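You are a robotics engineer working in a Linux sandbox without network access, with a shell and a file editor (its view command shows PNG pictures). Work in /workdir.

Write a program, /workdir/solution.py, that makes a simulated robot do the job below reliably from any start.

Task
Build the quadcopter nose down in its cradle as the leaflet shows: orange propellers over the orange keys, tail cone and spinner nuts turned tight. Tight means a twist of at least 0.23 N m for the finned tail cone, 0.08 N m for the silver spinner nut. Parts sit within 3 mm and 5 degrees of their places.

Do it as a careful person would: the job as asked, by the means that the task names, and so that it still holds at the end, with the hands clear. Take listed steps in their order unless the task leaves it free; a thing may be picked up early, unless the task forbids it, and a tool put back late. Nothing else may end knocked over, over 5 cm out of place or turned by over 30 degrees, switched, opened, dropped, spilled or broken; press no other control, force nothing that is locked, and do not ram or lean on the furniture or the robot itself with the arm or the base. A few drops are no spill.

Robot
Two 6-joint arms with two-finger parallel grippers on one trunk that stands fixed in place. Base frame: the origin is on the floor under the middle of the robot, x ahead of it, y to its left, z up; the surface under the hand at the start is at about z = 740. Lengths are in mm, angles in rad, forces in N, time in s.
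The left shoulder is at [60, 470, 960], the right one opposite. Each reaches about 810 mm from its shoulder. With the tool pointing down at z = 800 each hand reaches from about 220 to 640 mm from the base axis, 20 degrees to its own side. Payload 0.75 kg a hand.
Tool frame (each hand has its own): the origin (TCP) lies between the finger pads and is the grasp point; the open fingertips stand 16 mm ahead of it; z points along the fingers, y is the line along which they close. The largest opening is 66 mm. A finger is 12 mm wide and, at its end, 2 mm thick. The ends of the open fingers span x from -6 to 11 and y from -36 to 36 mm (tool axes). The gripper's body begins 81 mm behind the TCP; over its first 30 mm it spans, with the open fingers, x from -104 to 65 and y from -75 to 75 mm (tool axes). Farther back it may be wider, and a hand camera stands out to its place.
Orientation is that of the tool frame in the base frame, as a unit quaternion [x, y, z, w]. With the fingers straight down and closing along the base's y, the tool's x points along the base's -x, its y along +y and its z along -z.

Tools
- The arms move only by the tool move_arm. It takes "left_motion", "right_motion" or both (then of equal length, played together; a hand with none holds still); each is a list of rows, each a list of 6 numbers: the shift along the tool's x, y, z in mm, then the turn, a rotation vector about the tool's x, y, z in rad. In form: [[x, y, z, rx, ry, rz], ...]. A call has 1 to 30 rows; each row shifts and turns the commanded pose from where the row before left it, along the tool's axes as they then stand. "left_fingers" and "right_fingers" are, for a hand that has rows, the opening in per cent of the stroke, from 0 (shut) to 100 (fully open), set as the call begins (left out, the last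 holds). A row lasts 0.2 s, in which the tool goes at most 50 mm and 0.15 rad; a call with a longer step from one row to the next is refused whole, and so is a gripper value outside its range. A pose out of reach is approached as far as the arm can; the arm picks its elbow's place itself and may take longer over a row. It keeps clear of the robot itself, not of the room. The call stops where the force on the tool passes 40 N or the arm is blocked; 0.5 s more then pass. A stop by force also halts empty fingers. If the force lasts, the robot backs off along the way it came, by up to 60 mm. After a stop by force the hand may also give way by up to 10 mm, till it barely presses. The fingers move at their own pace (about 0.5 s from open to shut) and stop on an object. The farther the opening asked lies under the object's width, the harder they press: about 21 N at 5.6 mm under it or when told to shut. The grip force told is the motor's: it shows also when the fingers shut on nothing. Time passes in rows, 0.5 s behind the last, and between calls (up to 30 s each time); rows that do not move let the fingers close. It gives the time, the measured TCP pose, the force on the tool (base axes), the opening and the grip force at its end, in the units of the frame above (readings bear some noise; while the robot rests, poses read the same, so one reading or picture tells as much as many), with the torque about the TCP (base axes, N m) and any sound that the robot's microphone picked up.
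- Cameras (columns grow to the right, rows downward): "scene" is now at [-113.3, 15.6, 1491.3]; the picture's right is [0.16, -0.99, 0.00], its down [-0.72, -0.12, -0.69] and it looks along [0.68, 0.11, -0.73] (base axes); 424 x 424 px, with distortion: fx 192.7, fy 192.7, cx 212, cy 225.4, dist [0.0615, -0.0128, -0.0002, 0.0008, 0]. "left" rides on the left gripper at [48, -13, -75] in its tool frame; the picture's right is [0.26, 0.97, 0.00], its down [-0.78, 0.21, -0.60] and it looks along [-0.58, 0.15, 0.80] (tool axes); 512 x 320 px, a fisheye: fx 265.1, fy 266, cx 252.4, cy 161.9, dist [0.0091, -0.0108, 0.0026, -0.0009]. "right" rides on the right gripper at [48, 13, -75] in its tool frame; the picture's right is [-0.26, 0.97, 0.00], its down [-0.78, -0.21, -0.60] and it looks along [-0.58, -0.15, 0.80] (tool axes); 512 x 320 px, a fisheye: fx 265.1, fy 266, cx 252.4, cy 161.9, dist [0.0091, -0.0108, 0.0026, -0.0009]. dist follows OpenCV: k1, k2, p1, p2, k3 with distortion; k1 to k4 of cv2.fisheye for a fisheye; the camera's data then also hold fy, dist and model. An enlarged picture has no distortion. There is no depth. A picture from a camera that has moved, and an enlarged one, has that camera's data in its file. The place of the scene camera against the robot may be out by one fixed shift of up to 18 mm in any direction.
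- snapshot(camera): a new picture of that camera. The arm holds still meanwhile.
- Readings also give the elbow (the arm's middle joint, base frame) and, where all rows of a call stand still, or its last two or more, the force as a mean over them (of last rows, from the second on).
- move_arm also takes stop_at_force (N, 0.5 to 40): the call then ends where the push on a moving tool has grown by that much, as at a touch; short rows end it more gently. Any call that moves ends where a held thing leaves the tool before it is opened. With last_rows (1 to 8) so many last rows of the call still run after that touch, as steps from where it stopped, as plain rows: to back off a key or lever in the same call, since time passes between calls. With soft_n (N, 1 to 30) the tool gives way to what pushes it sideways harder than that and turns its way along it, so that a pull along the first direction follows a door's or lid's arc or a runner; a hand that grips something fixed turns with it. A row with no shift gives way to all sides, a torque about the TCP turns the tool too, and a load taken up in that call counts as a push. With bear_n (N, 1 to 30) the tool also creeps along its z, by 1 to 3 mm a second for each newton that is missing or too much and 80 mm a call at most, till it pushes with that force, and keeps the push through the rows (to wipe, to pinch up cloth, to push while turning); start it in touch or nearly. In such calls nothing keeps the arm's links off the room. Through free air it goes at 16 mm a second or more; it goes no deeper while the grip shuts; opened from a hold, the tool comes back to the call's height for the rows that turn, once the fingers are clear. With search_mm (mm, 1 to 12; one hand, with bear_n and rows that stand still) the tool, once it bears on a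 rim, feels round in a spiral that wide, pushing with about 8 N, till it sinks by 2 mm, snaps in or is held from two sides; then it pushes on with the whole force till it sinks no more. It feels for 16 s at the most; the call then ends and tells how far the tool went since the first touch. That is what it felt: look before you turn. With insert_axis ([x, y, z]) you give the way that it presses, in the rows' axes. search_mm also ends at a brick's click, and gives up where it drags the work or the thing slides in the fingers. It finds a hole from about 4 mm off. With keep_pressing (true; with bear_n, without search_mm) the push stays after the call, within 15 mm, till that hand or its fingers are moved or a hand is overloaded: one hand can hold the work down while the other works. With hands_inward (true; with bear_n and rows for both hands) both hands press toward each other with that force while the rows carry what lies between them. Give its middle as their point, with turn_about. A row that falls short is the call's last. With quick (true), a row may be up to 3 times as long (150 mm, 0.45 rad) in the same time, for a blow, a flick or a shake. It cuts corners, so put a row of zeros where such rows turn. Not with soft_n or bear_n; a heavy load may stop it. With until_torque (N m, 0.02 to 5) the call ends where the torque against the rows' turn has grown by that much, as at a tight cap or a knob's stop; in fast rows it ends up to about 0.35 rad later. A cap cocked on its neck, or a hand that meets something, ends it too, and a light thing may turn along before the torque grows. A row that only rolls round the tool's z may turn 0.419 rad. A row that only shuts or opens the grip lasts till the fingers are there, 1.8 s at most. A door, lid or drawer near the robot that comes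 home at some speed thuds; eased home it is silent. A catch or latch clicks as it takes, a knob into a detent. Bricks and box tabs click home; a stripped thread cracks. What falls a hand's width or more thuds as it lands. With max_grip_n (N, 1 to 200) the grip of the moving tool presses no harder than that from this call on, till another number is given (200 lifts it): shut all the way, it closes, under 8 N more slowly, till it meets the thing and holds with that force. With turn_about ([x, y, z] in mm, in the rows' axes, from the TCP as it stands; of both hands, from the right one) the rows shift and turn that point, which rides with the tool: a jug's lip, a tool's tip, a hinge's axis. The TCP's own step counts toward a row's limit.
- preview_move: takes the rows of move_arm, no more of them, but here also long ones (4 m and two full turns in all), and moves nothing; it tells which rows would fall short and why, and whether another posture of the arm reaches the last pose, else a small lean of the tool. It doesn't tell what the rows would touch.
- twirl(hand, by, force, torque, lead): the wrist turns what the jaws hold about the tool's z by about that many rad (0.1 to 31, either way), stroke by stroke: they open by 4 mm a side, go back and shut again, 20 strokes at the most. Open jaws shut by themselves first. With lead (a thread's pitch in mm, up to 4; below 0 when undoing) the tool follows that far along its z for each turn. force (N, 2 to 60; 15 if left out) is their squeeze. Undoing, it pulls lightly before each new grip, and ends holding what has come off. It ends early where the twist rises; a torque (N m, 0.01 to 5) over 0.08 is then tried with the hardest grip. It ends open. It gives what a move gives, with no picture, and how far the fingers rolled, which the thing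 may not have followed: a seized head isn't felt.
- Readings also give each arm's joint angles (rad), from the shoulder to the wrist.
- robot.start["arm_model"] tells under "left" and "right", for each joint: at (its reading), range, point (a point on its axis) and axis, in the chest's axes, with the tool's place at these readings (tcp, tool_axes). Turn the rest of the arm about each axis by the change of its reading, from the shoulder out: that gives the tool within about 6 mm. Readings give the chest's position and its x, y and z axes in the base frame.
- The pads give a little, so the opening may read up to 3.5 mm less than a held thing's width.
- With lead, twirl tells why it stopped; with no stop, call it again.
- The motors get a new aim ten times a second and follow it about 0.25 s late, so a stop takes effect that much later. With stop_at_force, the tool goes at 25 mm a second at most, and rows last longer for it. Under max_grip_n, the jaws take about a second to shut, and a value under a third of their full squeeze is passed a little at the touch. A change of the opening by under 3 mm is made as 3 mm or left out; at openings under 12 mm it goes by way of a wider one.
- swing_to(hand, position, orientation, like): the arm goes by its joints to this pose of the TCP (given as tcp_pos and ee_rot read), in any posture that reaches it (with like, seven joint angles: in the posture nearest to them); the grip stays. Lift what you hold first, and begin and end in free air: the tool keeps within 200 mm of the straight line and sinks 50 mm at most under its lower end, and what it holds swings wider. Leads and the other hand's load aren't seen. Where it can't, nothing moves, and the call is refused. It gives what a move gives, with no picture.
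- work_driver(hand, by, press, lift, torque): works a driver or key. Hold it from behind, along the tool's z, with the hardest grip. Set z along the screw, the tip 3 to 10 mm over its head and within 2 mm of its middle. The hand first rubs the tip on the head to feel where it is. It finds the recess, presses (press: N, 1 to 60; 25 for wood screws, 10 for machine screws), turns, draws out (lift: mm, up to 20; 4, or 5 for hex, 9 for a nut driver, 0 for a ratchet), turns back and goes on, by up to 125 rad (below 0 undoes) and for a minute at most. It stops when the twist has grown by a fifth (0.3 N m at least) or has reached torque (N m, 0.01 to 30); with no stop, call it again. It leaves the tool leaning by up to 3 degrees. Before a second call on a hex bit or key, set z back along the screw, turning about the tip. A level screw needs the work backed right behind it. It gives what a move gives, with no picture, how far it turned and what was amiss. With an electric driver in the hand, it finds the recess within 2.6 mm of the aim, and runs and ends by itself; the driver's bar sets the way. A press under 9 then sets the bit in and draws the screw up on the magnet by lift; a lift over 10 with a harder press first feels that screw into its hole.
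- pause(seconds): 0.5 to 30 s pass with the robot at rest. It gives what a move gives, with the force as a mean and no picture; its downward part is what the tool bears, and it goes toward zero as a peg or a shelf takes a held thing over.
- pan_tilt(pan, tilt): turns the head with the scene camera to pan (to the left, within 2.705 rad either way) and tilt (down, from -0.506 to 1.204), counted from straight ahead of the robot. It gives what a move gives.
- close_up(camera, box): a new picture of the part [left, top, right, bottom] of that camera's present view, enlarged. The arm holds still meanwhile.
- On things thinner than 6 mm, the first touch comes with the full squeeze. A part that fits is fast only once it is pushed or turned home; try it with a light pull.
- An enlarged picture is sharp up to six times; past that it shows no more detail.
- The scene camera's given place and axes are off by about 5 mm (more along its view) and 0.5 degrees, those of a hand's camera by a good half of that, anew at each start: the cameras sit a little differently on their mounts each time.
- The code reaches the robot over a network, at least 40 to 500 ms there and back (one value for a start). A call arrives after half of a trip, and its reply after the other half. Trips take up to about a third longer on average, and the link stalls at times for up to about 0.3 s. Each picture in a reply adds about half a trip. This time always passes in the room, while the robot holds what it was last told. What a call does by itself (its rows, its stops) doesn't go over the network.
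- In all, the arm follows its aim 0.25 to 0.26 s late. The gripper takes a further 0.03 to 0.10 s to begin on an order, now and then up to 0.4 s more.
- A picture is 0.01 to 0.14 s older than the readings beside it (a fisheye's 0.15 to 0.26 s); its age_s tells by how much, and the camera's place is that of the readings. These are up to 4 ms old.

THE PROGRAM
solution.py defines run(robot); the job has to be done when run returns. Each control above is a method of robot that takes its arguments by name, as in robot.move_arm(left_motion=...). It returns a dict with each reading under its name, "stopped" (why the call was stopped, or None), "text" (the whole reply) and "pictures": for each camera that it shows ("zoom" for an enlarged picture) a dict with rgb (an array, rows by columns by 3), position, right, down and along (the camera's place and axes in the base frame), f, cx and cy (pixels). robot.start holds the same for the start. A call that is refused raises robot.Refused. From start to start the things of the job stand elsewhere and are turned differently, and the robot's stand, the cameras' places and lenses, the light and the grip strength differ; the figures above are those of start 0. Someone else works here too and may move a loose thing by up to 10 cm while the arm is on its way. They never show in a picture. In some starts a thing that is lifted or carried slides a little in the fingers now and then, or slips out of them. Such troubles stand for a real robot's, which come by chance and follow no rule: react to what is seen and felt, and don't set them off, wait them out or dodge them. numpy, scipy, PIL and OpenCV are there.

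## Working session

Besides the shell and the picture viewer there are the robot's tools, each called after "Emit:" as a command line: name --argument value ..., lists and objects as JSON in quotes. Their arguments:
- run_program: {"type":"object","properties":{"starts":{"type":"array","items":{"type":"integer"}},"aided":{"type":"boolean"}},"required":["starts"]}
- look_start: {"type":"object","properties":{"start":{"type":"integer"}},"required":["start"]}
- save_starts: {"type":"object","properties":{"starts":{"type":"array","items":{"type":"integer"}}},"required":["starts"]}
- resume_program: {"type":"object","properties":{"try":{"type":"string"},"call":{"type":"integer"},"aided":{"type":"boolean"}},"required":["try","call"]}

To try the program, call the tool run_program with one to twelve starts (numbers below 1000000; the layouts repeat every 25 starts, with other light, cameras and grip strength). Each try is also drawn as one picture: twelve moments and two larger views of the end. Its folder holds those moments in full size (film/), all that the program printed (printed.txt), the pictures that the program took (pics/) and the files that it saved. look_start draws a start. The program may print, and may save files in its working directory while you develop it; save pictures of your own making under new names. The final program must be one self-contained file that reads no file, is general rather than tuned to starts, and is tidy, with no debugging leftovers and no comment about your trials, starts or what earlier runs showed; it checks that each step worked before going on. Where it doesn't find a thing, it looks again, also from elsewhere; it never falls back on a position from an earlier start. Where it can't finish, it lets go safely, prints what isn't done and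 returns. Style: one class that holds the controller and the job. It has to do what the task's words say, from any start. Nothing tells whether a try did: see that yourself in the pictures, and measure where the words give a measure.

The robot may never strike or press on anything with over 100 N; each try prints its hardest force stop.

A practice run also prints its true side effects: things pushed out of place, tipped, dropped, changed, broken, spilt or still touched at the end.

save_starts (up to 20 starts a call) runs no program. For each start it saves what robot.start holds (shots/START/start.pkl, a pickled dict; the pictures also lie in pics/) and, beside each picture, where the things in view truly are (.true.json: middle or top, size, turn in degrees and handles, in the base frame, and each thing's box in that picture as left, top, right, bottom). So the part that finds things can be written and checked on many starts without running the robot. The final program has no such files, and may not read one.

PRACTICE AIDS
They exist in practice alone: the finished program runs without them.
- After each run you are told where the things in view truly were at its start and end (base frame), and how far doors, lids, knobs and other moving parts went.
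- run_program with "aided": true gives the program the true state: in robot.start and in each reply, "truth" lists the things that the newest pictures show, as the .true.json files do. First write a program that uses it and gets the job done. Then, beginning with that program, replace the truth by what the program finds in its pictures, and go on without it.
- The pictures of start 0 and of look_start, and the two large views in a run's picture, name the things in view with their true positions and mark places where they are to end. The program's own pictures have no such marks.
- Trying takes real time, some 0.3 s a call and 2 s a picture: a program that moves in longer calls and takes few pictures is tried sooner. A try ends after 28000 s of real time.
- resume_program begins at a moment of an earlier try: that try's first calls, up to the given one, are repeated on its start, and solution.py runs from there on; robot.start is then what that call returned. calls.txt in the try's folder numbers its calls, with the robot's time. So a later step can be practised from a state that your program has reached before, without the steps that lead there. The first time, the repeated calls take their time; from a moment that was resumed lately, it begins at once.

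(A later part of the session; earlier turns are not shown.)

```bash
cd /workdir; cat src/g_move.py src/h_plan.py
```

```text
    # ---- moving

    def call(self, name, **arguments):
        reply = getattr(self.robot, name)(**arguments)
        self.take_readings(reply)
        return reply

    def anchor(self, arm, lost=False):
        """Makes the commanded pose a known one, where the arm stands."""
        q = inverse(arm.hand, arm.read)
        q = q - SAG * weight_torques(arm.hand, q)
        T = forward(arm.hand, q)
        try:
            self.call("swing_to", hand=arm.hand, position=T[:3, 3].tolist(),
                      orientation=Rotation.from_matrix(T[:3, :3]).as_quat().tolist(), like=np.insert(q, 2, 0).tolist())
        except self.robot.Refused:
            T = T if lost else arm.command
        arm.command = T

    def send(self, arm, aims, opening=None, **options):
        """Takes the commanded pose through these poses, one to a row."""
        rows = []
        for T in aims:
            for left in range(int(stride(gap(arm.command, T)) / 46) + 1, 0, -1):
                rows.append(gap(arm.command, T) / left)
                arm.command = arm.command @ step(rows[-1])
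        if opening is not None:
            options[arm.hand + "_fingers"] = float(np.clip(100 * opening / STROKE, 0, 100))
        for first in range(0, len(rows), 30):
            motion = {arm.hand + "_motion": np.round(rows[first:first + 30], 9).tolist()}
            reply = self.call("move_arm", **motion, **options)
            if reply["stopped"]:
                self.anchor(arm, lost=True)
                raise Setback(f"the {arm.hand} arm was stopped: {reply['stopped']}")
        return reply

    def follow(self, arm, path, opening=None, free=True, **options):
        """Moves through true joint angles, one to a row, and aims beyond them by the joints' sag and friction.

        In free air it learns how far each joint's aim has to lead, either way, from the miss that shows at the tool."""
        path = np.array(path)
        ways = np.clip(np.diff(path, axis=0, prepend=[self.joints(arm)]) / 0.0006, -1, 1)
        shares = np.stack([1 - ways, 1 + ways], 1) / 2
        read = path - self.error_slopes(arm, path) @ arm.errors
        aims = read - SAG * weight_torques(arm.hand, read) + (shares * arm.leads).sum(1)
        reply = self.send(arm, forward(arm.hand, aims), opening, **options)
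        J = jacobian(arm.hand, path[-1], self.where(arm)[:3, 3]) * np.repeat((1, 200), 3)[:, None]
        miss = np.linalg.solve(J.T @ J + 40 ** 2 * np.eye(6), J.T @ J @ (path[-1] - self.joints(arm)))
        if free and np.abs(miss).max() > 0.02:
            self.anchor(arm)
        elif free:
            arm.leads += miss * (0.1 + 0.25 * shares[-1] * np.abs(ways[-1]))
            half = np.clip((arm.leads[1] - arm.leads[0]) / 2, 0.5 * FRICTION, 1.6 * FRICTION)
            arm.leads = arm.leads.mean(0) + [-half, half]
        return reply

    def nudge(self, arm, by, rows=2):
        """Shifts the aim by a vector of the base frame; rows that do not turn keep the tool best on its line."""
        self.send(arm, [pose(p=by * k / rows) @ arm.command for k in range(1, rows + 1)])

    def set_fingers(self, arm, opening, **options):
        return self.call("move_arm", **{arm.hand + "_motion": [[0] * 6],
                                        arm.hand + "_fingers": float(np.clip(100 * opening / STROKE, 0, 100))}, **options)

    def strain(self, arm, q, give=0.0):
        """A cost for postures near the joints' limits; beyond them by more than `give` it is infinite."""
        read = q - arm.errors[:6]
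        spare = np.minimum(read - LOWEST, HIGHEST - read)
        cost = np.clip(1 - spare / 0.3, 0, 1) ** 2 @ (1, 1, 2.5, 1, 1, 1) + np.abs(q) @ (0, 0, 0, 0.15, 0, 0.08)
        return np.where(spare.min(-1) > -give, cost, np.inf)

    def obstacles(self, arm=None, but=(), ghosts=()):
        """The skins of the things, but for some, and of the ghosts; for an arm also the other arm's and its way's, and not its load's."""
        bodies = [(thing.shape, self.where(thing)) for thing in self.things if thing not in [*but, arm and arm.held]]
        bodies += self.bodies(self.other(arm)) + self.other(arm).way if arm else []
        return gather([*bodies, *ghosts, (shape_of(stand_model), np.eye(4))])

    def margin(self, arm):
        """The clearance for free moves, which is wider while the arm's errors are little known."""
        J = self.slopes(arm)[:3]
        return 14 + 2.5 * np.sqrt(np.linalg.eigvalsh(J @ self.P @ J.T)[-1])

    def clearance(self, arm, q, obstacles, enough, opening, load=None, floor=TABLE):
        """How far the gripper, the forearm and the load (shape, pose in the hand) stay from table and obstacles."""
        T, points, axes = chain(arm.hand, q)
        forearm = pose(np.stack([axes[:, 1], np.cross(SIDE[arm.hand] * axes[:, 3], axes[:, 1]),
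                                 SIDE[arm.hand] * axes[:, 3]], 2), points[:, 2])
        bodies = [(fingers_shape(round(max(opening, 0))), T), (shape_of(palm_model, SIDE[arm.hand]), T),
                  (shape_of(link_model, 290, 38), forearm)] + ([(load[0], T @ load[1])] if load else [])
        bracket = apply(inv(forearm) @ T, (-88, 0, -135))
        out = np.where((bracket[:, 2] < 290) & (np.hypot(bracket[:, 0], bracket[:, 1]) < 80), -1.0, enough)
        for shape, poses in bodies:
            out = np.minimum(out, (poses[:, 2, :3] @ shape.corners.T).min(1) + poses[:, 2, 3] - floor)
        for shape, poses in bodies:
            out[out > 0] = np.minimum(out[out > 0], room(shape, poses[out > 0], obstacles, enough))
        return out

    @staticmethod
    def load(arm):
        return arm.held and (arm.held.shape, arm.held.pose)

    def route(self, arm, goal, opening, care):
        """A clear path of joint angles to the goal, by a road map whose roads are checked as they are needed."""
        obstacles, margin = self.obstacles(arm), care * self.margin(arm)
        clear = functools.partial(self.clearance, arm, obstacles=obstacles, enough=margin, opening=opening,
                                  load=self.load(arm))
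        ends = np.array([self.joints(arm), goal])
        end_poses, end_room = forward(arm.hand, ends), clear(ends)

        def snag(a, b):
            q = np.linspace(a, b, 4 + int(np.abs(b - a) @ (600, 600, 450, 200, 200, 110) / 14))
            away = cdist(forward(arm.hand, q)[:, :3, 3], end_poses[:, :3, 3])
            needed = np.minimum(margin, (np.minimum(end_room, margin) - 1.5 + 0.08 * away).min(1))
            for first in (2, 0, 1, 3):
                if (lack := needed[first::4] - clear(q[first::4])).max() > 0:
                    return q[first::4][lack.argmax()]
            return None

        if np.isinf(self.strain(arm, goal, GIVE)):
            return None
        if snag(*ends) is None:
            return ends
        raised = [shift(0, 0, up) @ T @ shift(0, 0, -back) for T in end_poses
                  for up, back in itertools.product((0, 40, 90, 160, 240), (0, 50, 110))]
        raised += [shift(*aside, up) @ T for T in end_poses for up, far in ((0, 45), (10, 100), (170, 100))
                   for aside in circle(far, 0, 8)[:, :2]]
        drawn_in = [q - (outward, back, -back / 2, 0, 0, 0) for q in ends
                    for outward, back in itertools.product((0.25, 0.6), (0, 0.35, 0.7))]
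        between = ends[0] + self.rng.uniform(0, 1, (90, 1)) * (ends[1] - ends[0])
        stops = np.vstack([inverse(arm.hand, np.array(raised)), drawn_in,
                           between + self.rng.normal(size=(90, 6)) * 0.3 - (0.1, 0.3, 0.2, 0, 0, 0)])
        stops = stops[np.isfinite(self.strain(arm, stops))]
        stops = np.vstack([ends, stops[clear(stops) >= min(margin, end_room.min() + 5)]])
        scale, checked = np.array([3, 3, 2, 1, 1, 0.7]), set()
        spans = cdist(stops * scale, stops * scale) + 1e-6
        lengths = spans ** 1.1 + 0.25
        for _ in range(round(100 / care)):
            before, way = dijkstra(lengths, indices=1, return_predecessors=True)[1], [0]
            while way[-1] > 1 or len(way) == 1:
                way.append(before[way[-1]])
            if way[-1] < 0:
                return None
            for a, b in zip(way, way[1:]):
                if (a, b) not in checked and (q := snag(stops[a], stops[b])) is not None:
                    squares = np.square((stops - q) * scale).sum(1)[:, None]
                    along = (squares - squares.T + spans ** 2) / (2 * spans)
                    passing = squares - along ** 2 + (along - along.clip(0, spans)) ** 2
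                    lengths += 0.5 * np.exp(-passing / 0.15) * (lengths > 0)      # roads that pass near by are suspect
                    lengths[a, b] = lengths[b, a] = 0
                    break
                checked.add((a, b))
            else:
                return stops[way]
        return None

    def travel(self, arm, goal, opening=None, care=1.0):
        """Goes to a posture through free air, gently at the ends and corners. Tells whether there was a way."""
        corners = self.route(arm, goal, max(arm.opening, opening or 0), care)
        if corners is None:
            return False
        path = []
        for a, b in zip(corners, corners[1:]):
            poses = forward(arm.hand, np.linspace(a, b, 9))
            length = max(sum(stride(gap(A, B)) for A, B in zip(poses, poses[1:])), 230 * np.abs(b - a).max())
            path.extend(a + (b - a) * eased(length / 38)[:, None])
        self.follow(arm, path, opening)
        return True

    def slide(self, arm, T, speed=8.0, **options):
        """Takes the tool straight to a pose, by so many mm a row."""
        start = self.where(arm)
        v = gap(start, T)
        shares = np.linspace(0, 1, 2 + int(stride(v) / speed))[1:]
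        path = inverse(arm.hand, np.array([start @ step(v * share) for share in shares]) @ inv(arm.pose))
        if np.linalg.norm(v[3:]) > 0.45 or np.isinf(self.strain(arm, path, GIVE + 0.03)).any():
            raise Setback(f"the {arm.hand} arm does not reach")
        return self.follow(arm, path, **options)

    def settle(self, arm, T, point, within, tries=6):
        """Corrects the tool's pose till a point that rides with it stands, seen from above, where T puts it.

        Shoulder and elbow move in jerks, so small corrections are left to the other joints."""
        for left in range(tries, -1, -1):
            q, now = self.joints(arm), self.where(arm)
            miss = np.r_[apply(T, point) - apply(now, point), rlog(T[:3, :3] @ now[:3, :3].T)]
            if np.hypot(*miss[:2]) < within and abs(miss[2]) < 1.2 + within and np.linalg.norm(miss[3:]) < 0.022:
                return True
            weights = 1 / np.array([0.1, 0.1, 0.6, 0.008, 0.008, 0.008])
            J, best = jacobian(arm.hand, q, apply(now, point)) * weights[:, None], np.inf
            for moving in ([0, 3, 4, 5], [0, 1, 3, 4, 5], [0, 2, 3, 4, 5], [0, 1, 2, 3, 4, 5]):
                turn = np.linalg.solve(J[:, moving].T @ J[:, moving] + 1e4 * np.eye(len(moving)), J[:, moving].T @ (miss * weights))
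                cost = np.sum((J[:, moving] @ turn - miss * weights) ** 2) + 2.5 * len(moving)
                if cost < best:
                    best, change = cost, np.eye(6)[:, moving] @ turn
            if left:
                self.follow(arm, [q + change])
        return False

    def park(self, arm):
        rest = inverse(arm.hand, aim((270, -430 * SIDE[arm.hand], 1120), (0.25, 0, -1), -X))
        if np.abs(self.joints(arm) - rest).max() > 0.15 and not any(self.travel(arm, rest, care=care) for care in CARES):
            raise Setback(f"the {arm.hand} arm finds no way to its rest")

    # ---- planning grasps

    @staticmethod
    def pivoting(kind, grasps, poses):
        """A cost for the torque about the closing line that the part's weight has at these poses of it."""
        lever = np.cross(grasps[..., :3, 1], KINDS[kind].weight - apply(grasps, (PAD_X, 0, 10)))
        return np.abs((lever * poses[..., 2, :3]).sum(-1)) / 25

    def hold_costs(self, arm, tools, widths, rise, obstacles, lax=False):
        """What it costs to close or open the fingers at these poses, to back off from them and to rise by `rise`."""
        heights = np.linspace(rise, 0, int(np.ceil(rise / 20)), endpoint=False)
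        stations = inverse(arm.hand, np.array([*(tools @ shift(0, 0, -back) for back in (0, 20, 45)),
                                               *(shift(0, 0, height) @ tools for height in heights)]))
        strains, widths = self.strain(arm, stations, lax * GIVE), np.broadcast_to(widths, len(tools))
        cost = 0.6 * strains[0] + 0.4 * strains.max(0) + np.interp(tools[:, 2, 2], (-1, 0, 1), (0, 0.6, 3.5))
        cost[np.abs(stations - stations[0]).max((0, 2)) > 1.2] = np.inf
        for width, (q, needed) in itertools.product(np.unique(widths), zip(stations, (0.5, 3, 6, *(0.5 + heights / 15).clip(0, 4)))):
            i = np.flatnonzero(np.isfinite(cost) & (widths == width))
            if len(i):
                spare = self.clearance(arm, q[i], obstacles, 7, min(width + SPARE, STROKE))
                cost[i] += np.where(spare > (needed / 2 - 1 if lax else needed), 1.5 * (1 - spare / 7) ** 2, np.inf)
        return cost

    def options(self, thing, poses, obstacles, rise=LIFT, lax=False):
        """The costs (arms, poses, turns, grasps of a sector) of holding the part at each of the poses."""
        grasps, poses = grasps_of(thing.kind), poses[:, None, None]
        tools = poses @ grasps.poses
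        widths = np.broadcast_to(grasps.widths, tools.shape[:3]).ravel()
        costs = [self.hold_costs(arm, tools.reshape(-1, 4, 4), widths, rise, obstacles, lax) for arm in self.arms]
        return np.reshape(costs, (2, *tools.shape[:3])) + self.pivoting(thing.kind, grasps.poses, poses)

    def pick_costs(self, thing, obstacles=None, lax=False):
        """The costs (arms, turns, grasps of a sector) of picking the part up."""
        obstacles = self.obstacles(but=[thing]) if obstacles is None else obstacles
        return self.options(thing, self.where(thing)[None], obstacles, lax=lax)[:, 0] + grasps_of(thing.kind).costs

    def seat_costs(self, thing, seat):
        """The costs (arms, grasps of a sector) of fitting the part."""
        part, costs = KINDS[thing.kind], grasps_of(thing.kind).costs
        poses = self.seat_pose(seat, part.drop) @ pose(rz(np.arange(part.spins // len(part.turns)) * 2 * np.pi / part.spins))
        holds = self.options(thing, poses, self.obstacles(but=[thing]), part.stroke - part.drop + part.hover)
        return np.where(costs < LOOSE, holds.min((1, 2)) + costs, np.inf)

    def free_places(self, thing, count, obstacles):
        """Poses in which the part would rest on the table or the tray, apart from all else and mostly between the arms."""
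        spots = self.ground(np.c_[self.rng.uniform(245, 600, 2000), self.rng.normal(0, 220, 2000)])
        part, reach = KINDS[thing.kind], thing.shape.radius
        around = np.vstack([obstacles[:, 0], self.obstacles(but=[thing])[:, 0]])
        around = around[around[:, 2] > TABLE + TRAY[2] + 3]
        level = np.all([self.ground(spots + aside)[:, 2] == spots[:, 2] for aside in circle(reach + 6, 0, 8)], axis=0)
        apart = cdist(spots[:, :2], around[:, :2]).min(1)
        spots = spots[level & (apart > reach + 22) & self.on_table(spots, reach + 30)][:count]
        rests = np.array([resting(thing.kind, down) for down in part.rests[:part.stable]])
        return pose(rz(self.rng.uniform(0, 2 * np.pi, len(spots))), spots) @ self.rng.choice(rests, len(spots))

    def relay(self, thing, final, obstacles):
        """Places to put the part down in between, what the rest of the way costs from each, and what it costs from
        each grasp of each arm, given the `final` costs of these."""
        grasps = grasps_of(thing.kind)
        places = self.free_places(thing, np.clip(25000 // grasps.poses[..., 0, 0].size, 25, 150), obstacles)
        holds = self.options(thing, places, obstacles).min(2)
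        costs = np.minimum(final[::-1].min(1, keepdims=True) + 7, 25)
        for _ in range(2):
            onward = (holds + (np.minimum(final, costs) + grasps.costs)[:, None]).min((0, 2), initial=np.inf) + 2
            costs = (holds + onward[:, None]).min(1, initial=np.inf)
        return SimpleNamespace(places=places, onward=onward, costs=costs)

    def best_place(self, arm, relay):
        """The cost and the pose of the best of the relay's places for the part, as the hand holds it."""
        thing, turns = arm.held, KINDS[arm.held.kind].turns
        poses = (relay.places[:, None] @ turns).reshape(-1, 4, 4)
        costs = (self.hold_costs(arm, poses @ inv(thing.pose), round(arm.grip_width), LIFT, self.obstacles(but=[thing]), True)
                 + np.repeat(relay.onward, len(turns)))
        return (costs.min(), poses[costs.argmin()]) if len(poses) else (np.inf, None)

    def exchange(self, giver, thing, first, width, costs):
        """The best handover from the grasp `first` to a grasp of the other hand, given those grasps' costs.

        Gives its cost, the giver's posture, and the new grasp's turn and number."""
        taker, grasps, best = self.other(giver), grasps_of(thing.kind), SimpleNamespace(cost=np.inf)
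        turns, numbers = np.indices(grasps.poses.shape[:2]).reshape(2, -1)
        cost = (costs[numbers] + grasps.costs[numbers] + 1.5 * (1 + grasps.poses[turns, numbers, :3, 2] @ first[:3, 2])
                + self.rng.uniform(0, 0.4 * self.setbacks, len(numbers)))
        i = np.argsort(cost + self.rng.uniform(0, 0.7, len(cost)))[:min(np.isfinite(cost).sum(), 300)]
        hand = gather([(shape, first @ shift(0, 0, -back)) for back in (0, 25)
                       for shape in (fingers_shape(round(width)), fingers_shape(round(min(width + SPARE, STROKE))),
                                     shape_of(palm_model, SIDE[giver.hand]))])
        for back, w in itertools.product((0, 25), np.unique(grasps.widths)):
            j = i[(grasps.widths[numbers[i]] == w) & np.isfinite(cost[i])]
            poses = grasps.poses[turns[j], numbers[j]] @ shift(0, 0, -back)
            spare = np.min([room(fingers_shape(round(opening)), poses, hand, 12) for opening in (w, min(w + SPARE, STROKE))]
                           + [room(shape_of(palm_model, SIDE[taker.hand]), poses, hand, 22) - 10], axis=0)
            cost[j] += np.where(spare > 4.5, (1 - spare / 12) ** 2, np.inf)
        i = i[np.argsort(cost[i])[:min(np.isfinite(cost[i]).sum(), 30)]]
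        if not len(i):
            return best
        around, spots = self.obstacles(but=[thing]), self.rng.uniform((280, -170, 900), (480, 170, 1130), (5000, 3))
        spots = spots[cdist(spots, around[around[:, 0, 2] > 800, 0]).min(1) > 90 + thing.shape.radius][:2500]
        places = pose(Rotation.random(len(spots), self.rng).as_matrix(), spots) @ pose(p=-thing.shape.middle)

        def costs_at(arm, grasp):
            q = inverse(arm.hand, np.array([places @ grasp, places @ grasp @ shift(0, 0, -70)]))
            return q.swapaxes(0, 1), np.where(np.abs(q[0] - q[1]).max(-1) < 0.9,
                                              self.strain(arm, q).max(0) + self.pivoting(thing.kind, grasp, places), np.inf)

        q1, cost1 = costs_at(giver, first)
        places, q1, cost1 = (a[np.isfinite(cost1)] for a in (places, q1, cost1 + 0.002 * (spots[:, 2] - 1000)))
        q2, cost2 = map(np.array, zip(*(costs_at(taker, grasps.poses[turns[k], numbers[k]]) for k in i)))
        total = cost[i, None] + cost1 + cost2
        k, p = np.unravel_index(np.argsort(total, axis=None)[:min(np.isfinite(total).sum(), 200)], total.shape)
        clear = np.min([self.clearance(arm, q[:, backed], around, 30, STROKE) for backed in (0, 1)
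                        for arm, q in ((giver, q1[p]), (taker, q2[k, p]))], axis=0)
        for k, p in zip(k[clear >= 30][:15], p[clear >= 30]):
            if (self.clearance(taker, q2[k, p], gather(self.bodies(giver, q1[p, 0])[2:]), 20, STROKE).min() >= 20
                    and self.clearance(giver, q1[p], gather(self.bodies(taker, q2[k, p, 0])[2:]), 20, STROKE).min() >= 20):
                return SimpleNamespace(cost=total[k, p], posture=q1[p, 0], turn=turns[i[k]], number=numbers[i[k]])
        return best
```

```bash
cd /workdir; cat dev/log.sh dev/strokes.py dev/ed.py; W=170 dev/log.sh 'runs/044_start0' | grep -n -E "arc|gauge.*nut|SEAT.*nut|SETBACK|CHECK" | tail -50
```

```text
#!/bin/bash
# log.sh RUNGLOB [all]
for f in /workdir/runs/$1*/log.txt; do echo "== $f"; if [ -n "$2" ]; then cat $f; else grep -v "^ *File\|^    \|  fit " $f; fi | cut -c1-${W:-190}; done
import sys,re
for f in sys.argv[1:]:
    out=[];last=None
    for l in open(f'/workdir/runs/{f}/log.txt'):
        if ' arc ' in l or 'gauge' in l and 'nut' in l or 'SETBACK' in l:
            if out: print('   ',' '.join(out)); out=[]
            print(l[:110].rstrip().split('] ',1)[1])
        m=re.search(r'stroke (\S+) \[(.*?)\] (\S+) \[(.*?)\] \[(.*)\]',l)
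        if m:
            y=re.search(r'\], (\S+)\)',m[5]); y=float(y[1]) if y else None
            d='?' if y is None or last is None else round((last-y)%360); last=y if y is not None else last
            out.append(f"{d}/{float(m[4].split(',')[2])*100:.0f}/{float(m[3]):.1f}")
    print('   ',' '.join(out))
def sub(f,a,b,n=1):
    f=f if '/' in f or f.endswith('.py') else [g for g in __import__('glob').glob('/workdir/src/*.py') if g.split('/')[-1].startswith(f)][0]
    s=open(f).read(); assert s.count(a)>=1,(f,a); assert n==0 or s.count(a)==1,('many',f,a); open(f,'w').write(s.replace(a,b))grep: /workdir/runs/runs/044_start0*/log.txt: No such file or directory
```

```bash
cd /workdir; python3 dev/strokes.py 044_start0 044_start1 | cut -c1-420
```

```text
gauge True nut [ 0.01 -0.24  5.92] rot [ -0.03   0.55 -36.37]
arc left [ 0.34  0.   -0.94] [295.  180.  237.5] 5.920721301825438 1.0
    ?/9/14.3 116/6/15.0 109/9/13.9 116/6/15.0 109/6/13.9 116/7/15.0 109/6/13.9 115/2/15.0 111/10/14.3 115/8/15.0 109/6/13.9 115/5/15.0 110/5/13.9 115/8/15.0 110/9/13.9 116/7/15.0 109/10/14.3 115/5/15.0 93/24/14.6 2/25/14.3
gauge True nut [-0.16  0.27  0.96] rot [ 0.34  0.56 -0.1 ]
arc left [ 0.34  0.   -0.94] [297.5 177.5 237.5] 0.9616841702121519 -0.8
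    0/21/15.0 0/14/15.0 0/17/15.0 0/19/15.0 1/18/15.0 359/18/15.0 0/17/15.0 0/19/15.0 0/18/15.0 0/18/15.0 0/18/15.0 0/20/15.0 0/17/15.0 0/15/15.0 0/20/15.0 1/17/15.0 359/16/15.0 0/19/15.0 0/20/15.0 0/18/15.0 0/18/15.0 1/16/15.0 359/15/15.0 0/20/15.0 0/16/15.0 0/14/15.0 0/19/15.0 0/19/15.0 0/17/15.0 0/18/15.0
gauge True nut [-0.57 -0.61 -0.23] rot [-0.57  0.43  1.16]
gauge True nut [-0.01  0.17  5.06] rot [ -0.29  -0.63 -40.36]
arc left [ 0.34  0.   -0.94] [302.5 170.  237.5] 5.05942624043314 1.0
    294/6/15.0 133/8/15.0 132/0/15.0 133/9/15.0 132/6/15.0 132/10/15.0 131/7/15.0 130/6/14.6 127/6/13.9 132/9/13.9 133/10/14.3 135/3/14.3 135/5/14.3 135/4/14.3
gauge True nut [ 0.03 -0.12  0.51] rot [-0.42  0.12 -0.15]
arc left [ 0.34  0.   -0.94] [305.  170.  237.5] 0.5118412099272973 -0.8
    30/4/14.6 30/8/15.0 28/4/14.3 30/5/14.6 29/6/15.0 29/6/13.9 30/6/15.0 28/6/15.0 29/23/14.3 1/19/13.9 1/19/14.3 0/17/14.3 0/17/14.3 0/19/14.3 0/16/14.3 0/19/14.3 0/18/14.3 1/19/14.3 359/18/14.3 1/15/14.3 0/18/14.3 359/16/14.3
gauge True nut [ 0.13 -0.    0.52] rot [-0.59  0.4  -0.11]
gauge True nut [-0.29 -0.18  4.92] rot [ -0.67  -0.4  -44.18]
arc left [ 0.  0. -1.] [262.5 105.  262.5] 4.915182432826327 1.0
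    1/4/13.9 159/6/15.0 157/6/13.9 158/6/15.0 157/3/14.3 158/2/15.0 155/5/13.9 159/6/15.0 157/4/13.9 161/5/15.0 153/4/13.9 97/2/15.0
gauge True nut [-0.09  0.07  1.21] rot [-0.12  0.28 -0.23]
arc left [ 0.  0. -1.] [260.  102.5 260. ] 1.2093018956660444 -0.8
    144/5/15.0 32/1/14.3 29/7/15.0 23/4/14.3 33/4/14.6 14/2/14.3 16/13/15.0 4/17/15.0 0/21/14.6 359/11/15.0 1/15/15.0 0/11/15.0 0/16/15.0 0/15/15.0 1/16/15.0 359/17/15.0 0/14/15.0 0/15/15.0 0/12/15.0 0/17/15.0 0/12/15.0 0/11/15.0 1/15/15.0 359/16/15.0 0/13/15.0 0/13/15.0 0/15/15.0 0/17/15.0 0/16/15.0 1/16/15.0
gauge True nut [-0.04 -0.19 -0.07] rot [-0.58  0.19 -0.34]
gauge True nut [0.25 0.1  5.  ] rot [ -0.28   0.03 -43.01]
arc left [ 0.  0. -1.] [195.   37.5 195. ] 4.995388802808634 1.0
    64/1/15.0 149/9/13.9 155/6/15.0 159/7/13.9 157/6/15.0 159/6/13.9 156/6/15.0 158/4/14.3 157/5/15.0 159/8/14.3 153/5/15.0 132/5/14.3
gauge True nut [ 0.55 -0.84  1.81] rot [0.54 0.86 0.26]
arc left [ 0.  0. -1.] [192.5  35.  192.5] 1.8072884108574954 1.0
    162/4/14.3 107/4/14.6
SETBACK RuntimeError('the left arm was stopped: stopped in row 15 (left hand): the held t
gauge True nut [ 0.22 -0.33  0.05] rot [ 0.53  0.55 -0.02]
arc left [ 0.  0. -1.] [197.5  40.  197.5] 0.05393388321419934 -0.8
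    1/3/14.6 1/11/15.0 359/10/14.6 1/10/15.0 359/7/14.6 359/8/14.6 3/6/15.0 358/7/14.6 0/4/14.6 0/5/14.6 0/4/14.6 0/7/14.6 0/7/14.6 0/7/14.6 1/6/14.6
gauge True nut [-0.26 -0.43  0.47] rot [-0.35 -0.12 -0.19]
    
gauge True nut [-0.31  0.04  5.29] rot [ -0.19  -0.   -42.84]
arc right [-0.71  0.   -0.71] [162.5 122.5 162.5] 5.288455846924421 1.0
    ?/6/14.9 39/5/15.0 39/6/14.8 34/5/14.2 40/4/14.1 42/7/14.2 41/5/14.5 39/3/14.9 39/6/15.0 40/6/15.0 39/6/14.7 35/6/14.2 41/10/14.1 43/5/14.2 41/6/14.4 42/10/14.5 40/6/14.8 41/7/15.0 40/7/14.9 41/10/15.0 38/8/14.8 35/11/14.2 43/8/14.1 45/9/14.2 44/6/14.2 45/9/14.2 45/5/14.2 46/12/14.1 44/10/14.2 45/7/14.2 44/10/14.2 46/9/14.2 46/8/14.2 45/11/14.2 44/7/14.2 45/11/14.2 46/11/14.2 44/11/14.0 46/10/14.1 46/7/14.1 44/12
gauge True nut [-0.02 -0.06  0.53] rot [ 0.24 -0.16  0.08]
arc right [-0.71  0.   -0.71] [160.  122.5 160. ] 0.5319958996309424 -0.8
    356/13/14.2 1/13/14.3 1/10/14.3 359/12/14.2 0/10/14.4 1/2/14.5 0/12/14.4 0/8/14.4 1/7/14.4 0/9/14.4 0/8/14.3 0/12/14.3 0/10/14.3 0/12/14.3 0/9/14.3 0/10/14.2 0/11/14.2 0/15/14.2 0/11/14.2 0/13/14.2 0/8/14.2 0/2/14.2 0/12/14.2
gauge True nut [-0.05  0.2  -1.09] rot [-0.11 -0.37  0.32]
arc right [ 0.74  0.   -0.67] [340.  302.5 302.5] -1.0882790003149694 -1.8882790003149694
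    1/20/14.2 1/24/14.2 359/23/14.2 1/19/14.2 0/23/14.3 0/24/14.2 0/26/14.2 0/23/14.2 0/23/14.2 0/26/14.2 0/22/14.2 0/19/14.1 0/22/14.2 0/24/14.2
gauge True nut [-0.06 -0.05  0.56] rot [ 0.27 -0.29 -0.1 ]
gauge True nut [ 0.07 -0.14  4.6 ] rot [  0.08   0.67 -38.95]
arc left [ 0.78  0.   -0.63] [387.5 270.  342.5] 4.601109303742078 1.0
    21/-4/14.0 117/10/15.0 112/6/14.2 119/6/14.8 117/2/14.8 119/3/14.1 119/3/15.0 112/3/14.1 119/5/14.8 115/0/14.7 121/1/14.2 119/2/15.0 111/4/14.1 121/4/14.8
gauge True nut [ 0.05 -0.    1.71] rot [-0.59 -0.62 -0.28]
arc left [ 0.78  0.   -0.63] [387.5 270.  342.5] 1.7126220335298967 1.0
    116/4/14.8 118/6/14.1 118/2/15.0
gauge True nut [0.14 0.02 0.55] rot [-0.63 -0.3  -0.02]
arc left [ 0.78  0.   -0.63] [387.5 270.  342.5] 0.5455302773656285 -0.8
    30/5/15.0 23/4/14.2 30/5/14.6 24/7/14.8 24/11/14.5 1/18/14.4 0/14/14.4 1/13/13.9 359/14/14.0 1/15/14.1 359/17/14.1 0/20/14.5 0/17/14.2 0/11/14.2 1/13/14.0 359/20/14.4 1/20/14.1 0/17/14.1 0/13/14.1 359/17/14.2 0/15/14.2 0/14/14.0 1/15/14.0
gauge True nut [ 0.17 -0.14  0.24] rot [-0.15 -0.36 -0.09]
gauge True nut [ 0.03 -0.09  5.1 ] rot [ 0.09  0.21 44.46]
arc right [ 0.  0. -1.] [227.5  70.  225. ] 5.103525886595548 1.0
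    127/6/14.1 157/4/14.9 158/4/14.1 153/3/14.8 160/6/14.2 150/6/14.6 159/2/14.6 146/4/14.1 156/7/14.9 159/5/14.1 153/2/14.8 159/5/14.1
gauge True nut [-0.08 -0.05  0.56] rot [-0.48 -0.16  0.12]
arc right [ 0.  0. -1.] [225.   67.5 225. ] 0.5575137194400668 -0.8
    25/12/14.8 29/5/14.1 28/10/14.9 22/8/14.1 29/8/14.7 24/5/14.7 30/7/14.2 29/4/14.9 20/8/14.0 10/5/14.7 11/15/15.0 359/13/14.9 1/14/14.9 359/13/14.9 1/11/14.9 0/11/14.9 0/15/14.9 0/10/15.0 0/12/14.9 359/10/14.9 0/11/14.9 1/12/15.0 359/15/14.9
gauge True nut [ 0.14 -0.12  0.7 ] rot [-0.24  0.1   0.04]
arc right [ 0.  0. -1.] [227.5  70.  225. ] 0.6983071428415997 -0.8
    1/15/14.9 354/4/14.3
SETBACK RuntimeError('the right arm was stopped: stopped in row 9 (right hand): the held
gauge True nut [-0.12 -0.09  0.31] rot [-0.23  0.6  -0.11]
arc right [-0.17  0.   -0.98] [212.5  55.  167.5] 0.3090364694993468 -0.8
    4/14/15.0 0/21/15.0 0/17/15.0 0/17/14.9 1/17/15.0 0/15/15.0 0/13/15.0 0/13/15.0 359/13/14.9 0/16/15.0 0/17/15.0 0/19/15.0 0/19/15.0 0/19/15.0 1/16/15.0 359/19/15.0 0/15/15.0 0/20/15.0 0/14/15.0
gauge True nut [-0.11  0.07  0.31] rot [ 0.02  1.14 -0.14]
gauge True nut [-0.12  0.13  5.13] rot [ -0.27  -0.36 -39.42]
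arc right [ 0.  0. -1.] [157.5   0.   35. ] 5.125976323898726 1.0
    27/7/14.8 158/8/14.6 156/6/14.8 159/6/14.5 157/5/14.8 158/8/14.5 157/5/14.8 158/4/14.6 156/6/14.8 157/9/14.7 157/5/14.7 158/4/14.7
gauge True nut [-0.01 -0.02  0.9 ] rot [-0.01  0.09  0.02]
arc right [ 0.  0. -1.] [157.5   0.   35. ] 0.8964746986412138 -0.8
    32/9/14.1 29/4/15.0 28/4/14.7 31/6/14.2 28/6/15.0 23/9/14.1 30/9/14.8 15/9/14.1 15/10/14.8 9/18/15.0 0/17/15.0 0/15/14.9 359/19/14.9 0/17/15.0 0/19/15.0 1/16/15.0 358/13/15.0 1/13/14.9 0/11/15.0 0/16/15.0 0/15/15.0 359/17/15.1 359/15/15.0 1/6/14.6 0/2/13.0 0/4/12.4 1/8/14.7 359/6/13.5 0/5/13.6
gauge True nut [ 0.28  0.26 -0.1 ] rot [-0.13  0.36 -0.47]
    
```

```bash
cd /workdir; for s in 0 1; do grep -E "twist|cone" runs/044_start$s/log.txt | grep -v "  fit \|scan" | cut -c1-200 | tail -32; done
```

```text
[769s cpu99 c642] SEAT 15 cone [451.54 153.58 924.14]
[774s cpu101 c644] pick_for cone [ inf 1.09] [0.02 0.31] [ inf 8.55]
[792s cpu102 c654] grip cone width 3.0 2.4 [ 0.89 -0.59 -0.04  0.4  -0.35 -0.22]
[815s cpu103 c667] grip cone width 55.5 53.4 [-0.3   0.24  0.95 -0.53  0.74 -0.07]
[847s cpu106 c687] lined cone [-1.21  3.35 34.77] rot [-0.7  -0.27 -3.36] [0.1, 1.0, -0.3] 53.4
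[853s cpu107 c694]    land cone [-0.17  1.1  22.03] rot [ 0.26 -0.04  0.18] [3.3, -5.3, -0.7] 53.4
[855s cpu107 c696]    land cone [ 0.74 -0.32 23.12] rot [-0.15  0.18 -0.04] [-0.8, 0.4, -0.1] 53.4
[858s cpu107 c698]    land cone [-0.13 -0.53 24.21] rot [-0.18  0.    0.03] [1.1, -0.9, 0.6] 53.4
[862s cpu108 c707] sunk cone [ 1.99 -0.34 11.89] rot [-0.23  0.1  -0.17] [1.1, -0.8, 2.3] 53.4
[870s cpu108 c719] sunk cone [ 0.2  -0.39  3.24] rot [-0.33 -0.16 -0.07] [-1.2, 0.3, 10.1] 53.4
[894s cpu109 c730] gauge True cone [0.24 0.02 3.  ] rot [  0.1   -0.22 -39.74]
[905s cpu111 c736] grip cone width 55.5 53.0 [-0.19  0.14 -0.04  0.08 -0.03  0.06]
[909s cpu112 c740]    twist 70.1 behind 17.8 [0.28, 0.13, 3.6] 57.8
[926s cpu113 c751] gauge True cone [-0.19  0.14  0.97] rot [0.13 0.02 0.08]
[2764s cpu197 c1770] SETBACK RuntimeError('the left arm was stopped: stopped in row 15 (left hand): the held thing left the tool; the commanded pose is now the measured one') send:1597 < follow:1609 <
[798s cpu83 c601] SEAT 15 cone [ 490.52 -106.53  923.27]
[804s cpu84 c603] pick_for cone [ inf 0.91] [0.33 0.02] [ inf 1.09]
[815s cpu84 c609] grip cone width 55.5 53.3 [-0.99 -0.65  0.11 -0.03  0.17  0.27]
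[842s cpu86 c627] lined cone [-2.04  0.68 37.44] rot [-0.07  0.27  0.22] [1.7, 1.0, -0.9] 53.3
[848s cpu87 c634]    land cone [-0.07 -1.07 20.55] rot [-0.33  0.15  0.  ] [1.7, 0.5, -0.8] 53.3
[851s cpu87 c636]    land cone [ 0.44  0.39 21.34] rot [-0.28  0.13  0.27] [1.0, 0.5, 1.5] 53.3
[854s cpu87 c645] sunk cone [-0.52 -0.16 11.43] rot [-0.38 -0.08  0.15] [0.2, 0.5, 1.9] 53.3
[865s cpu88 c658] sunk cone [0.01 0.2  3.03] rot [ 0.17 -0.39  0.66] [-1.7, -2.6, 10.0] 53.3
[886s cpu89 c668] gauge True cone [-0.16  0.05  1.95] rot [  0.05  -0.14 -37.55]
[902s cpu90 c675] grip cone width 55.5 53.2 [-0.47  0.    0.21  0.11  0.04  0.05]
[905s cpu91 c679]    twist 38.3 behind 0.4 [0.14, 0.13, 0.21] 53.2
[907s cpu91 c681]    twist 41.2 behind 0.4 [0.16, -0.2, 0.18] 53.2
[909s cpu91 c683]    twist 44.1 behind 0.8 [0.18, -0.2, 0.23] 53.2
[910s cpu91 c685]    twist 46.9 behind 0.6 [-0.12, 0.17, 0.27] 53.2
[912s cpu91 c687]    twist 49.8 behind 0.7 [0.17, -0.14, 0.31] 53.2
[914s cpu92 c689]    twist 52.6 behind 0.9 [-0.23, -0.02, 0.32] 53.2
[916s cpu92 c691]    twist 55.5 behind 2.5 [0.05, 0.24, 1.0] 53.3
[917s cpu92 c693]    twist 58.4 behind 5.3 [0.32, 0.89, 1.38] 54.1
[935s cpu93 c704] gauge True cone [-0.15  0.07  0.68] rot [ 0.02 -0.01 -0.1 ]
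[2820s cpu158 c1731] SETBACK RuntimeError('the right arm was stopped: stopped in row 9 (right hand): the held thing left the tool; the commanded pose is now the measured one') send:1597 < follow:1609 
```

```bash
cd /workdir; ls runs/044_start0 | grep -v "^ck_"; cat runs/044_start0/printed.txt | tail -20; ls runs/044_start0/film; ls runs/044_start0/pics | tail -4; ls runs | tail -5
```

```text
calls.txt
film
film.png
fits
log.pkl
log.txt
moves.pkl
pics
printed.txt
solution.py
Setback: the left arm was stopped: stopped in row 15 (left hand): the held thing left the tool; the commanded pose is now the measured one.
The quadcopter is built.
00_0s.png
01_88s.png
02_155s.png
03_277s.png
04_440s.png
05_689s.png
06_1003s.png
07_1233s.png
08_1527s.png
09_1983s.png
10_2447s.png
11_2889s.png
997_zoom.json
997_zoom.png
998_zoom.json
998_zoom.png
041_start0
042_start0
043_start0
044_start0
044_start1
```

```bash
cd /workdir; cat src/f_zfind.py; cat src/_head.py
```

```text
    # ---- finding

    def missing(self, kind):
        return STOCK[kind][0] - len(self.named(kind))

    def lying(self):
        """The parts that wait on the table."""
        return [thing for thing in self.things if thing.kind in PARTS and thing.parent is None and not thing.fitted]

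    def middle(self, thing):
        return apply(self.where(thing), thing.shape.middle)

    def ground(self, spots, inset=0):
        """The spots (x, y), at the height of the table or of the plate that lies there."""
        spots = np.c_[spots[:, :2], np.full(len(spots), TABLE)]
        for thing in self.things:
            if thing.kind in ("tray", "rack", "cradle"):
                plate, local = thing.shape.hulls[0], apply(inv(self.where(thing)), spots)
                spots[(np.abs(local[:, :2]) < plate.high[:2] - inset).all(1), 2] = TABLE + plate.high[2]
        return spots

    def weigh_down(self, thing):
        """Takes in that a part which lies about on the ground touches it."""
        T = self.where(thing)
        corners = apply(T, thing.shape.corners)
        heights = corners[:, 2] - self.ground(corners, 4)[:, 2]
        if heights.min() < 3:
            J = np.r_[T[2, :3], np.cross(thing.shape.corners[heights.argmin()], T[2, :3])] / 0.6
            self.absorb(self.table, thing, T, np.outer(J, J), -J * heights.min() / 0.6)

    def on_table(self, spots, inset=0):
        """Which spots are on the table, in whose middle part the cradle is fixed."""
        x, y = (spots[:, :2] - self.cradle.pose[:2, 3]).T
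        return (x > inset - 275) & (np.abs(y) < 660 - inset)

    def overview(self, camera, low, high, zoom):
        """A top view of the table between two corners (x, y)."""
        lens, size = camera.lens, np.array(camera.lens["rgb"].shape[1::-1])
        points = np.linspace(np.linspace(low, (low[0], high[1]), 9), np.linspace((high[0], low[1]), high, 9), 9)
        points = apply(inv(self.where(camera)), np.c_[points.reshape(-1, 2), np.full(81, TABLE)])
        pixels = lens_pixels(lens, points).clip(0, size)
        side = int(np.clip(size[0] * lens["f"] / (zoom * np.median(points[:, 2])), size[0] / 5, size[1]))
        starts = [np.linspace(a, b - side, int(np.ceil((b - a) / (0.94 * side)))) for a, b in zip(pixels.min(0), pixels.max(0) + 1)]
        tiles = [self.close_up(camera, corner, side) for corner in itertools.product(*starts)]
        return top_view(tiles, self.where(camera), low, high, zoom)

    def candidates(self, picture, kind):
        """The poses at which the kind matches the top view's unexplained edges best."""
        part, shape, (count, tint, share) = KINDS[kind], shape_of(*KINDS[kind].model), STOCK[kind]
        radius = shape.radius * picture.zoom
        level, window = int(np.clip(np.log2(radius / 5), 1, 3 + (radius > 100))), (int(1.5 * radius) + 4,) * 2
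        spots = self.ground(table_spots(0.75 * 2 ** level / picture.zoom, 900 if kind in PARTS else 1000))
        for place in (place for name, place in self.duds if name == kind):
            spots = spots[np.linalg.norm(spots[:, :2] - place[:2], axis=1) > 15]
        likely = ((cv2.blur(ridges(picture)[0], window) > 0.17 / radius) & picture.covered
                  & (cv2.blur(np.float32(picture.tints[tint]), window) > share / 7))
        found = []
        for down, rise in itertools.product(part.rests, (0, 12) if "propeller" in kind else (0,)):
            rest = shift(0, 0, rise) @ resting(kind, down)
            middles = project(picture, apply(inv(picture.told), spots + apply(rest, shape.middle)))
            i = np.flatnonzero(((middles > 0) & (middles < picture.size - 1)).all(1))
            scores, poses = sweep(picture, shape, rest, len(part.turns) if tuple(down[:2]) == (0, 0) else 1,
                                  spots[i[likely[tuple(middles[i].astype(int).T[::-1])]]], level, part.swivel)
            for _ in range((self.missing(kind) + 5) * bool(len(scores))):
                best = poses[scores.argmax()]
                found.append((scores.max(), best))
                apart = np.linalg.norm(apply(poses, shape.middle) - apply(best, shape.middle), axis=1)
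                apart += shape.radius * np.linalg.norm(poses[:, :3, 2] - best[:3, 2], axis=1)
                scores[apart < np.clip(shape.radius / 3, 9, 25)] = 0
        found.sort(key=lambda item: -item[0])
        return [T for score, T in found[:3 * count + 3] if score > max(0.12, 0.5 * found[0][0])]

    def try_pose(self, picture, kind, T, screens):
        """Fits the kind near a pose at which it rests; a part may also lean on something."""
        shape, best = shape_of(*KINDS[kind].model), None
        A, reach = adjoint(inv(T) @ pose(p=apply(T, shape.middle))), np.clip(shape.radius / 12, 2, 8)
        for rise, lean in ((1, 1), (6, 12)) if kind in PARTS else ((12, 0.5),):
            cov = A @ spread((reach, reach, rise), (lean, lean, 400 / (shape.radius + 10))) @ A.T
            fit = best_fit(picture, shape, inv(picture.told) @ T, cov, screens, self.rng)
            if fit and (best is None or fit.quality > best.quality + 0.04):
                best = fit
                fit.rest, fit.prior = T, A @ spread((50, 50, 6) if kind in PARTS else (50, 50, 0.8),
                                                    (8, 8, 40) if kind in PARTS else (0.15, 0.15, 40)) @ A.T
        return best

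    @staticmethod
    def rate(picture, kind, fit, screens):
        """How surely the kind is there: by its edges that nothing else explains, its tint, and plain surroundings."""
        shape, (_, tint, share) = shape_of(*KINDS[kind].model), STOCK[kind]
        edges, inside = visible_edges(picture, shape, fit.pose, screens), silhouette(picture, shape, fit.pose)
        if len(edges.index) < 12 or not inside.any():
            return 0
        fits = match_peaks(*edge_peaks(picture, edges, 3), np.zeros(len(edges.index)), 1.2)[1]
        fresh = ~picture.known[tuple(edges.pixels.round().astype(int).T[::-1])]
        shown = len(fits) / len(visible_edges(picture, shape, fit.pose, border=-1e4).index)
        around = picture.smooth[grown(inside, 10 * picture.zoom) & ~grown(inside, round(2.6 * picture.zoom)) & ~picture.known]
        plain = 1 if shape.radius > 20 or not len(around) else np.mean(
            np.linalg.norm(around - np.median(around, 0), axis=1) < 0.14 * np.median(around[:, 0]))
        fit.details = (fits.mean(), (fits * fresh).mean(), shown, picture.tints[tint][inside > 0].mean(), plain)  # DEV
        return ((fits * (0.3 + 0.7 * fresh)).mean() * min(1.3 * shown, 1) ** 0.5 * min(plain + 0.15, 1)
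                * min(picture.tints[tint][inside > 0].mean() / share, 1) ** 0.5)

    def scan(self, camera, low, high, zoom):
        """Adds those of the missing things that the camera sees between two corners (x, y) of the table."""
        picture = self.overview(camera, low, high, zoom)
        turn = inv(self.where(camera)) @ picture.told
        screens = [(shape, inv(picture.told) @ T, margin) for shape, T, margin in self.screens(camera)]
        for shape, T, _ in screens:
            explain(picture, shape, T)
        for kind in STOCK if camera is self.scene else PARTS:
            count = 0
            while self.missing(kind) not in (0, count):
                count = self.missing(kind)
                fits = list(filter(None, (self.try_pose(picture, kind, T, screens) for T in self.candidates(picture, kind))))
                while fits and self.missing(kind):
                    rates = [self.rate(picture, kind, fit, screens) for fit in fits]
                    fit = fits.pop(np.argmax(rates))
                    self.rated(picture, kind, fit, max(rates), sorted(rates)[:-1])  # DEV
                    if max(rates) < (0.3 if kind == "leaflet" else 0.48 if count == self.missing(kind) else 0.62):
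                        break
                    thing = self.add_thing(kind, fit.rest, fit.prior)
                    self.take_fit(camera, thing, turn @ fit.pose, fit, fit_noise(picture, thing.shape, fit.pose))
                    screens.append((thing.shape, fit.pose, 0.3))
                    explain(picture, thing.shape, fit.pose)
                    fit.taken = True  # DEV
        self.scanned(picture)  # DEV

    def rated(self, *details):   # DEV
        pass   # DEV

    def scanned(self, *details):   # DEV
        pass   # DEV

    def scan_table(self):
        for arm in self.arms:
            self.park(arm)
        self.scan(self.scene, (200, -790), (1130, 910), 1)

    def scan_round(self, arm, spot, reach):
        self.scan(arm.camera, spot[:2] - reach, spot[:2] + reach, 2 if reach > 80 else 3)

    def nearest_arm(self, spot):
        return min(self.arms, key=lambda arm: np.linalg.norm(spot - shoulder(arm.hand)))

    def view(self, spot, targets, distance, unlike=(), dip=0.55):
        """Brings a hand's camera to see the targets, with the other arm out of the way. Gives its arm, or None."""
        first = self.nearest_arm(spot)
        for arm in (first, self.other(first)):
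            if self.other(arm).held is None and np.linalg.norm(self.where(self.other(arm))[:3, 3] - spot) < 380:
                self.park(self.other(arm))
            if arm.held is None and self.watch([arm], spot, targets, distance, unlike, dip):
                return arm
        return None

    def make_sure(self, thing):
        """Looks at a part from near by, and at the doubtful ones round it. A part that does not fit is sought anew."""
        spot, rays = self.middle(thing), []
        for _ in range(2):
            arm = self.view(spot, [thing], 130 + min(thing.shape.radius, 70), rays, 0.75)
            if arm is None:
                break
            rays.append(unit(spot - self.where(arm.camera)[:3, 3]))
            for each in sorted(self.lying(), key=lambda each: np.linalg.norm(self.middle(each) - spot)):
                if not each.sure and np.linalg.norm(self.middle(each) - self.where(arm.camera)[:3, 3]) < 300 or each is thing:
                    fit = self.look(arm.camera, each, slack=spread(3, 8), least=0.58)
                    each.sure = bool(fit) and fit.quality > 0.66 and fit.count > 70
                    if each.sure:
                        self.weigh_down(each)
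            if thing.sure:
                return
            thing.doubts = getattr(thing, "doubts", 0) + 1
            self.things.remove(thing)
            for reach in (25 + 1.5 * thing.shape.radius, 130 + thing.shape.radius):
                count = len(self.things)
                self.scan_round(arm, spot, reach)
                for anew in (each for each in self.things[count:] if each.kind == thing.kind):
                    anew.doubts, anew.sure = thing.doubts, thing.doubts > 3
                    return
            self.things.append(thing)
        self.things.remove(thing)
        self.duds.append((thing.kind, spot))

    def take_stock(self):
        """Makes sure of all parts, and looks for missing ones: first where one was lost and where the scene camera is blind."""
        spots = self.ground(table_spots(20, 760)) + 8 * Z
        spots = spots[self.on_table(spots)]
        for thing in self.things:
            spots = spots[distances(thing.shape, apply(inv(self.where(thing)), spots), 5) > 3.5 * (thing.kind == "leaflet")]
        odds = (1.1 - self.visible(self.scene, spots)) * np.exp(-(np.linalg.norm(spots - self.middle(self.cradle), axis=1) / 450) ** 2)
        if self.hint is not None:
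            odds += np.exp(-(np.linalg.norm(spots[:, :2] - self.hint[:2], axis=1) / 110) ** 2)
        for _ in range(16):
            while doubtful := [thing for thing in self.lying() if not thing.sure]:
                self.make_sure(max(doubtful, key=lambda thing: self.middle(thing)[1]))
            if not any(map(self.missing, PARTS)):
                return
            near = cdist(spots, spots) < 100
            best = (near @ odds).argmax()
            targets = self.rng.choice(spots, 25, p=near[best] * odds / (near[best] @ odds))
            arm = self.view(targets.mean(0), [targets], 250, dip=0.92)
            odds[near[best]] *= 0.6
            if arm:
                self.scan_round(arm, spots[best], 170)
                odds[self.visible(arm.camera, spots) & (np.abs(spots - spots[best]) < 140).all(1)] *= 0.1
        self.duds = []

    def calibrate(self, arm):
        """Learns the errors of the arm's readings from views of the cradle."""
        rays, found = [], 0
        for _ in range(12):
            spot = self.middle(self.cradle)
            if self.watch([arm], spot, [self.cradle], 200 if found else 300, rays[-3:]):
                rays.append(unit(spot - self.where(arm.camera)[:3, 3]))
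                found += bool(self.look(arm.camera, self.cradle, least=0.6))
            if found == 5:
                return self.park(arm)
        raise Setback(f"the {arm.hand} camera does not see the cradle")

    def turn_head(self):
        """Points the scene camera a little elsewhere."""
        before = told_pose(self.scene.lens)
        self.call("pan_tilt", pan=self.rng.uniform(-0.2, 0.2), tilt=self.rng.uniform(0.75, 0.95))
        self.scene.lens = self.robot.snapshot(camera="scene")["pictures"]["scene"]
        self.scene.pose = self.scene.pose @ inv(before) @ told_pose(self.scene.lens)
        self.loosen(self.scene, spread(4, 0.4))

    def get_ready(self):
        for arm in self.arms:
            self.anchor(arm, lost=True)
        self.scan_table()
        for _ in range(3):
            if any(map(self.missing, ("cradle", "leaflet", "rack", "tray"))):
                self.turn_head()
                self.scan_table()
        if self.missing("cradle"):
            raise Setback("the cradle is not found")
        self.cradle = self.named("cradle")[0]
        for arm in self.arms:
            self.calibrate(arm)
        self.take_stock()
        for thing in self.lying():
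            if "propeller" in thing.kind and thing.pose[2, 3] > TABLE + 12:
                self.add_thing("post", pose(p=thing.pose[:3, 3]), spread(1, 0.1))
import contextlib
import functools
import itertools
from types import SimpleNamespace

import cv2
import numpy as np
from scipy.sparse.csgraph import dijkstra
from scipy.spatial import ConvexHull
from scipy.spatial.distance import cdist
from scipy.spatial.transform import Rotation

COLOURS = (None, "dark", "black", "cream", "steel", "orange", "white", "green", "blue", "gold", "tray")
```

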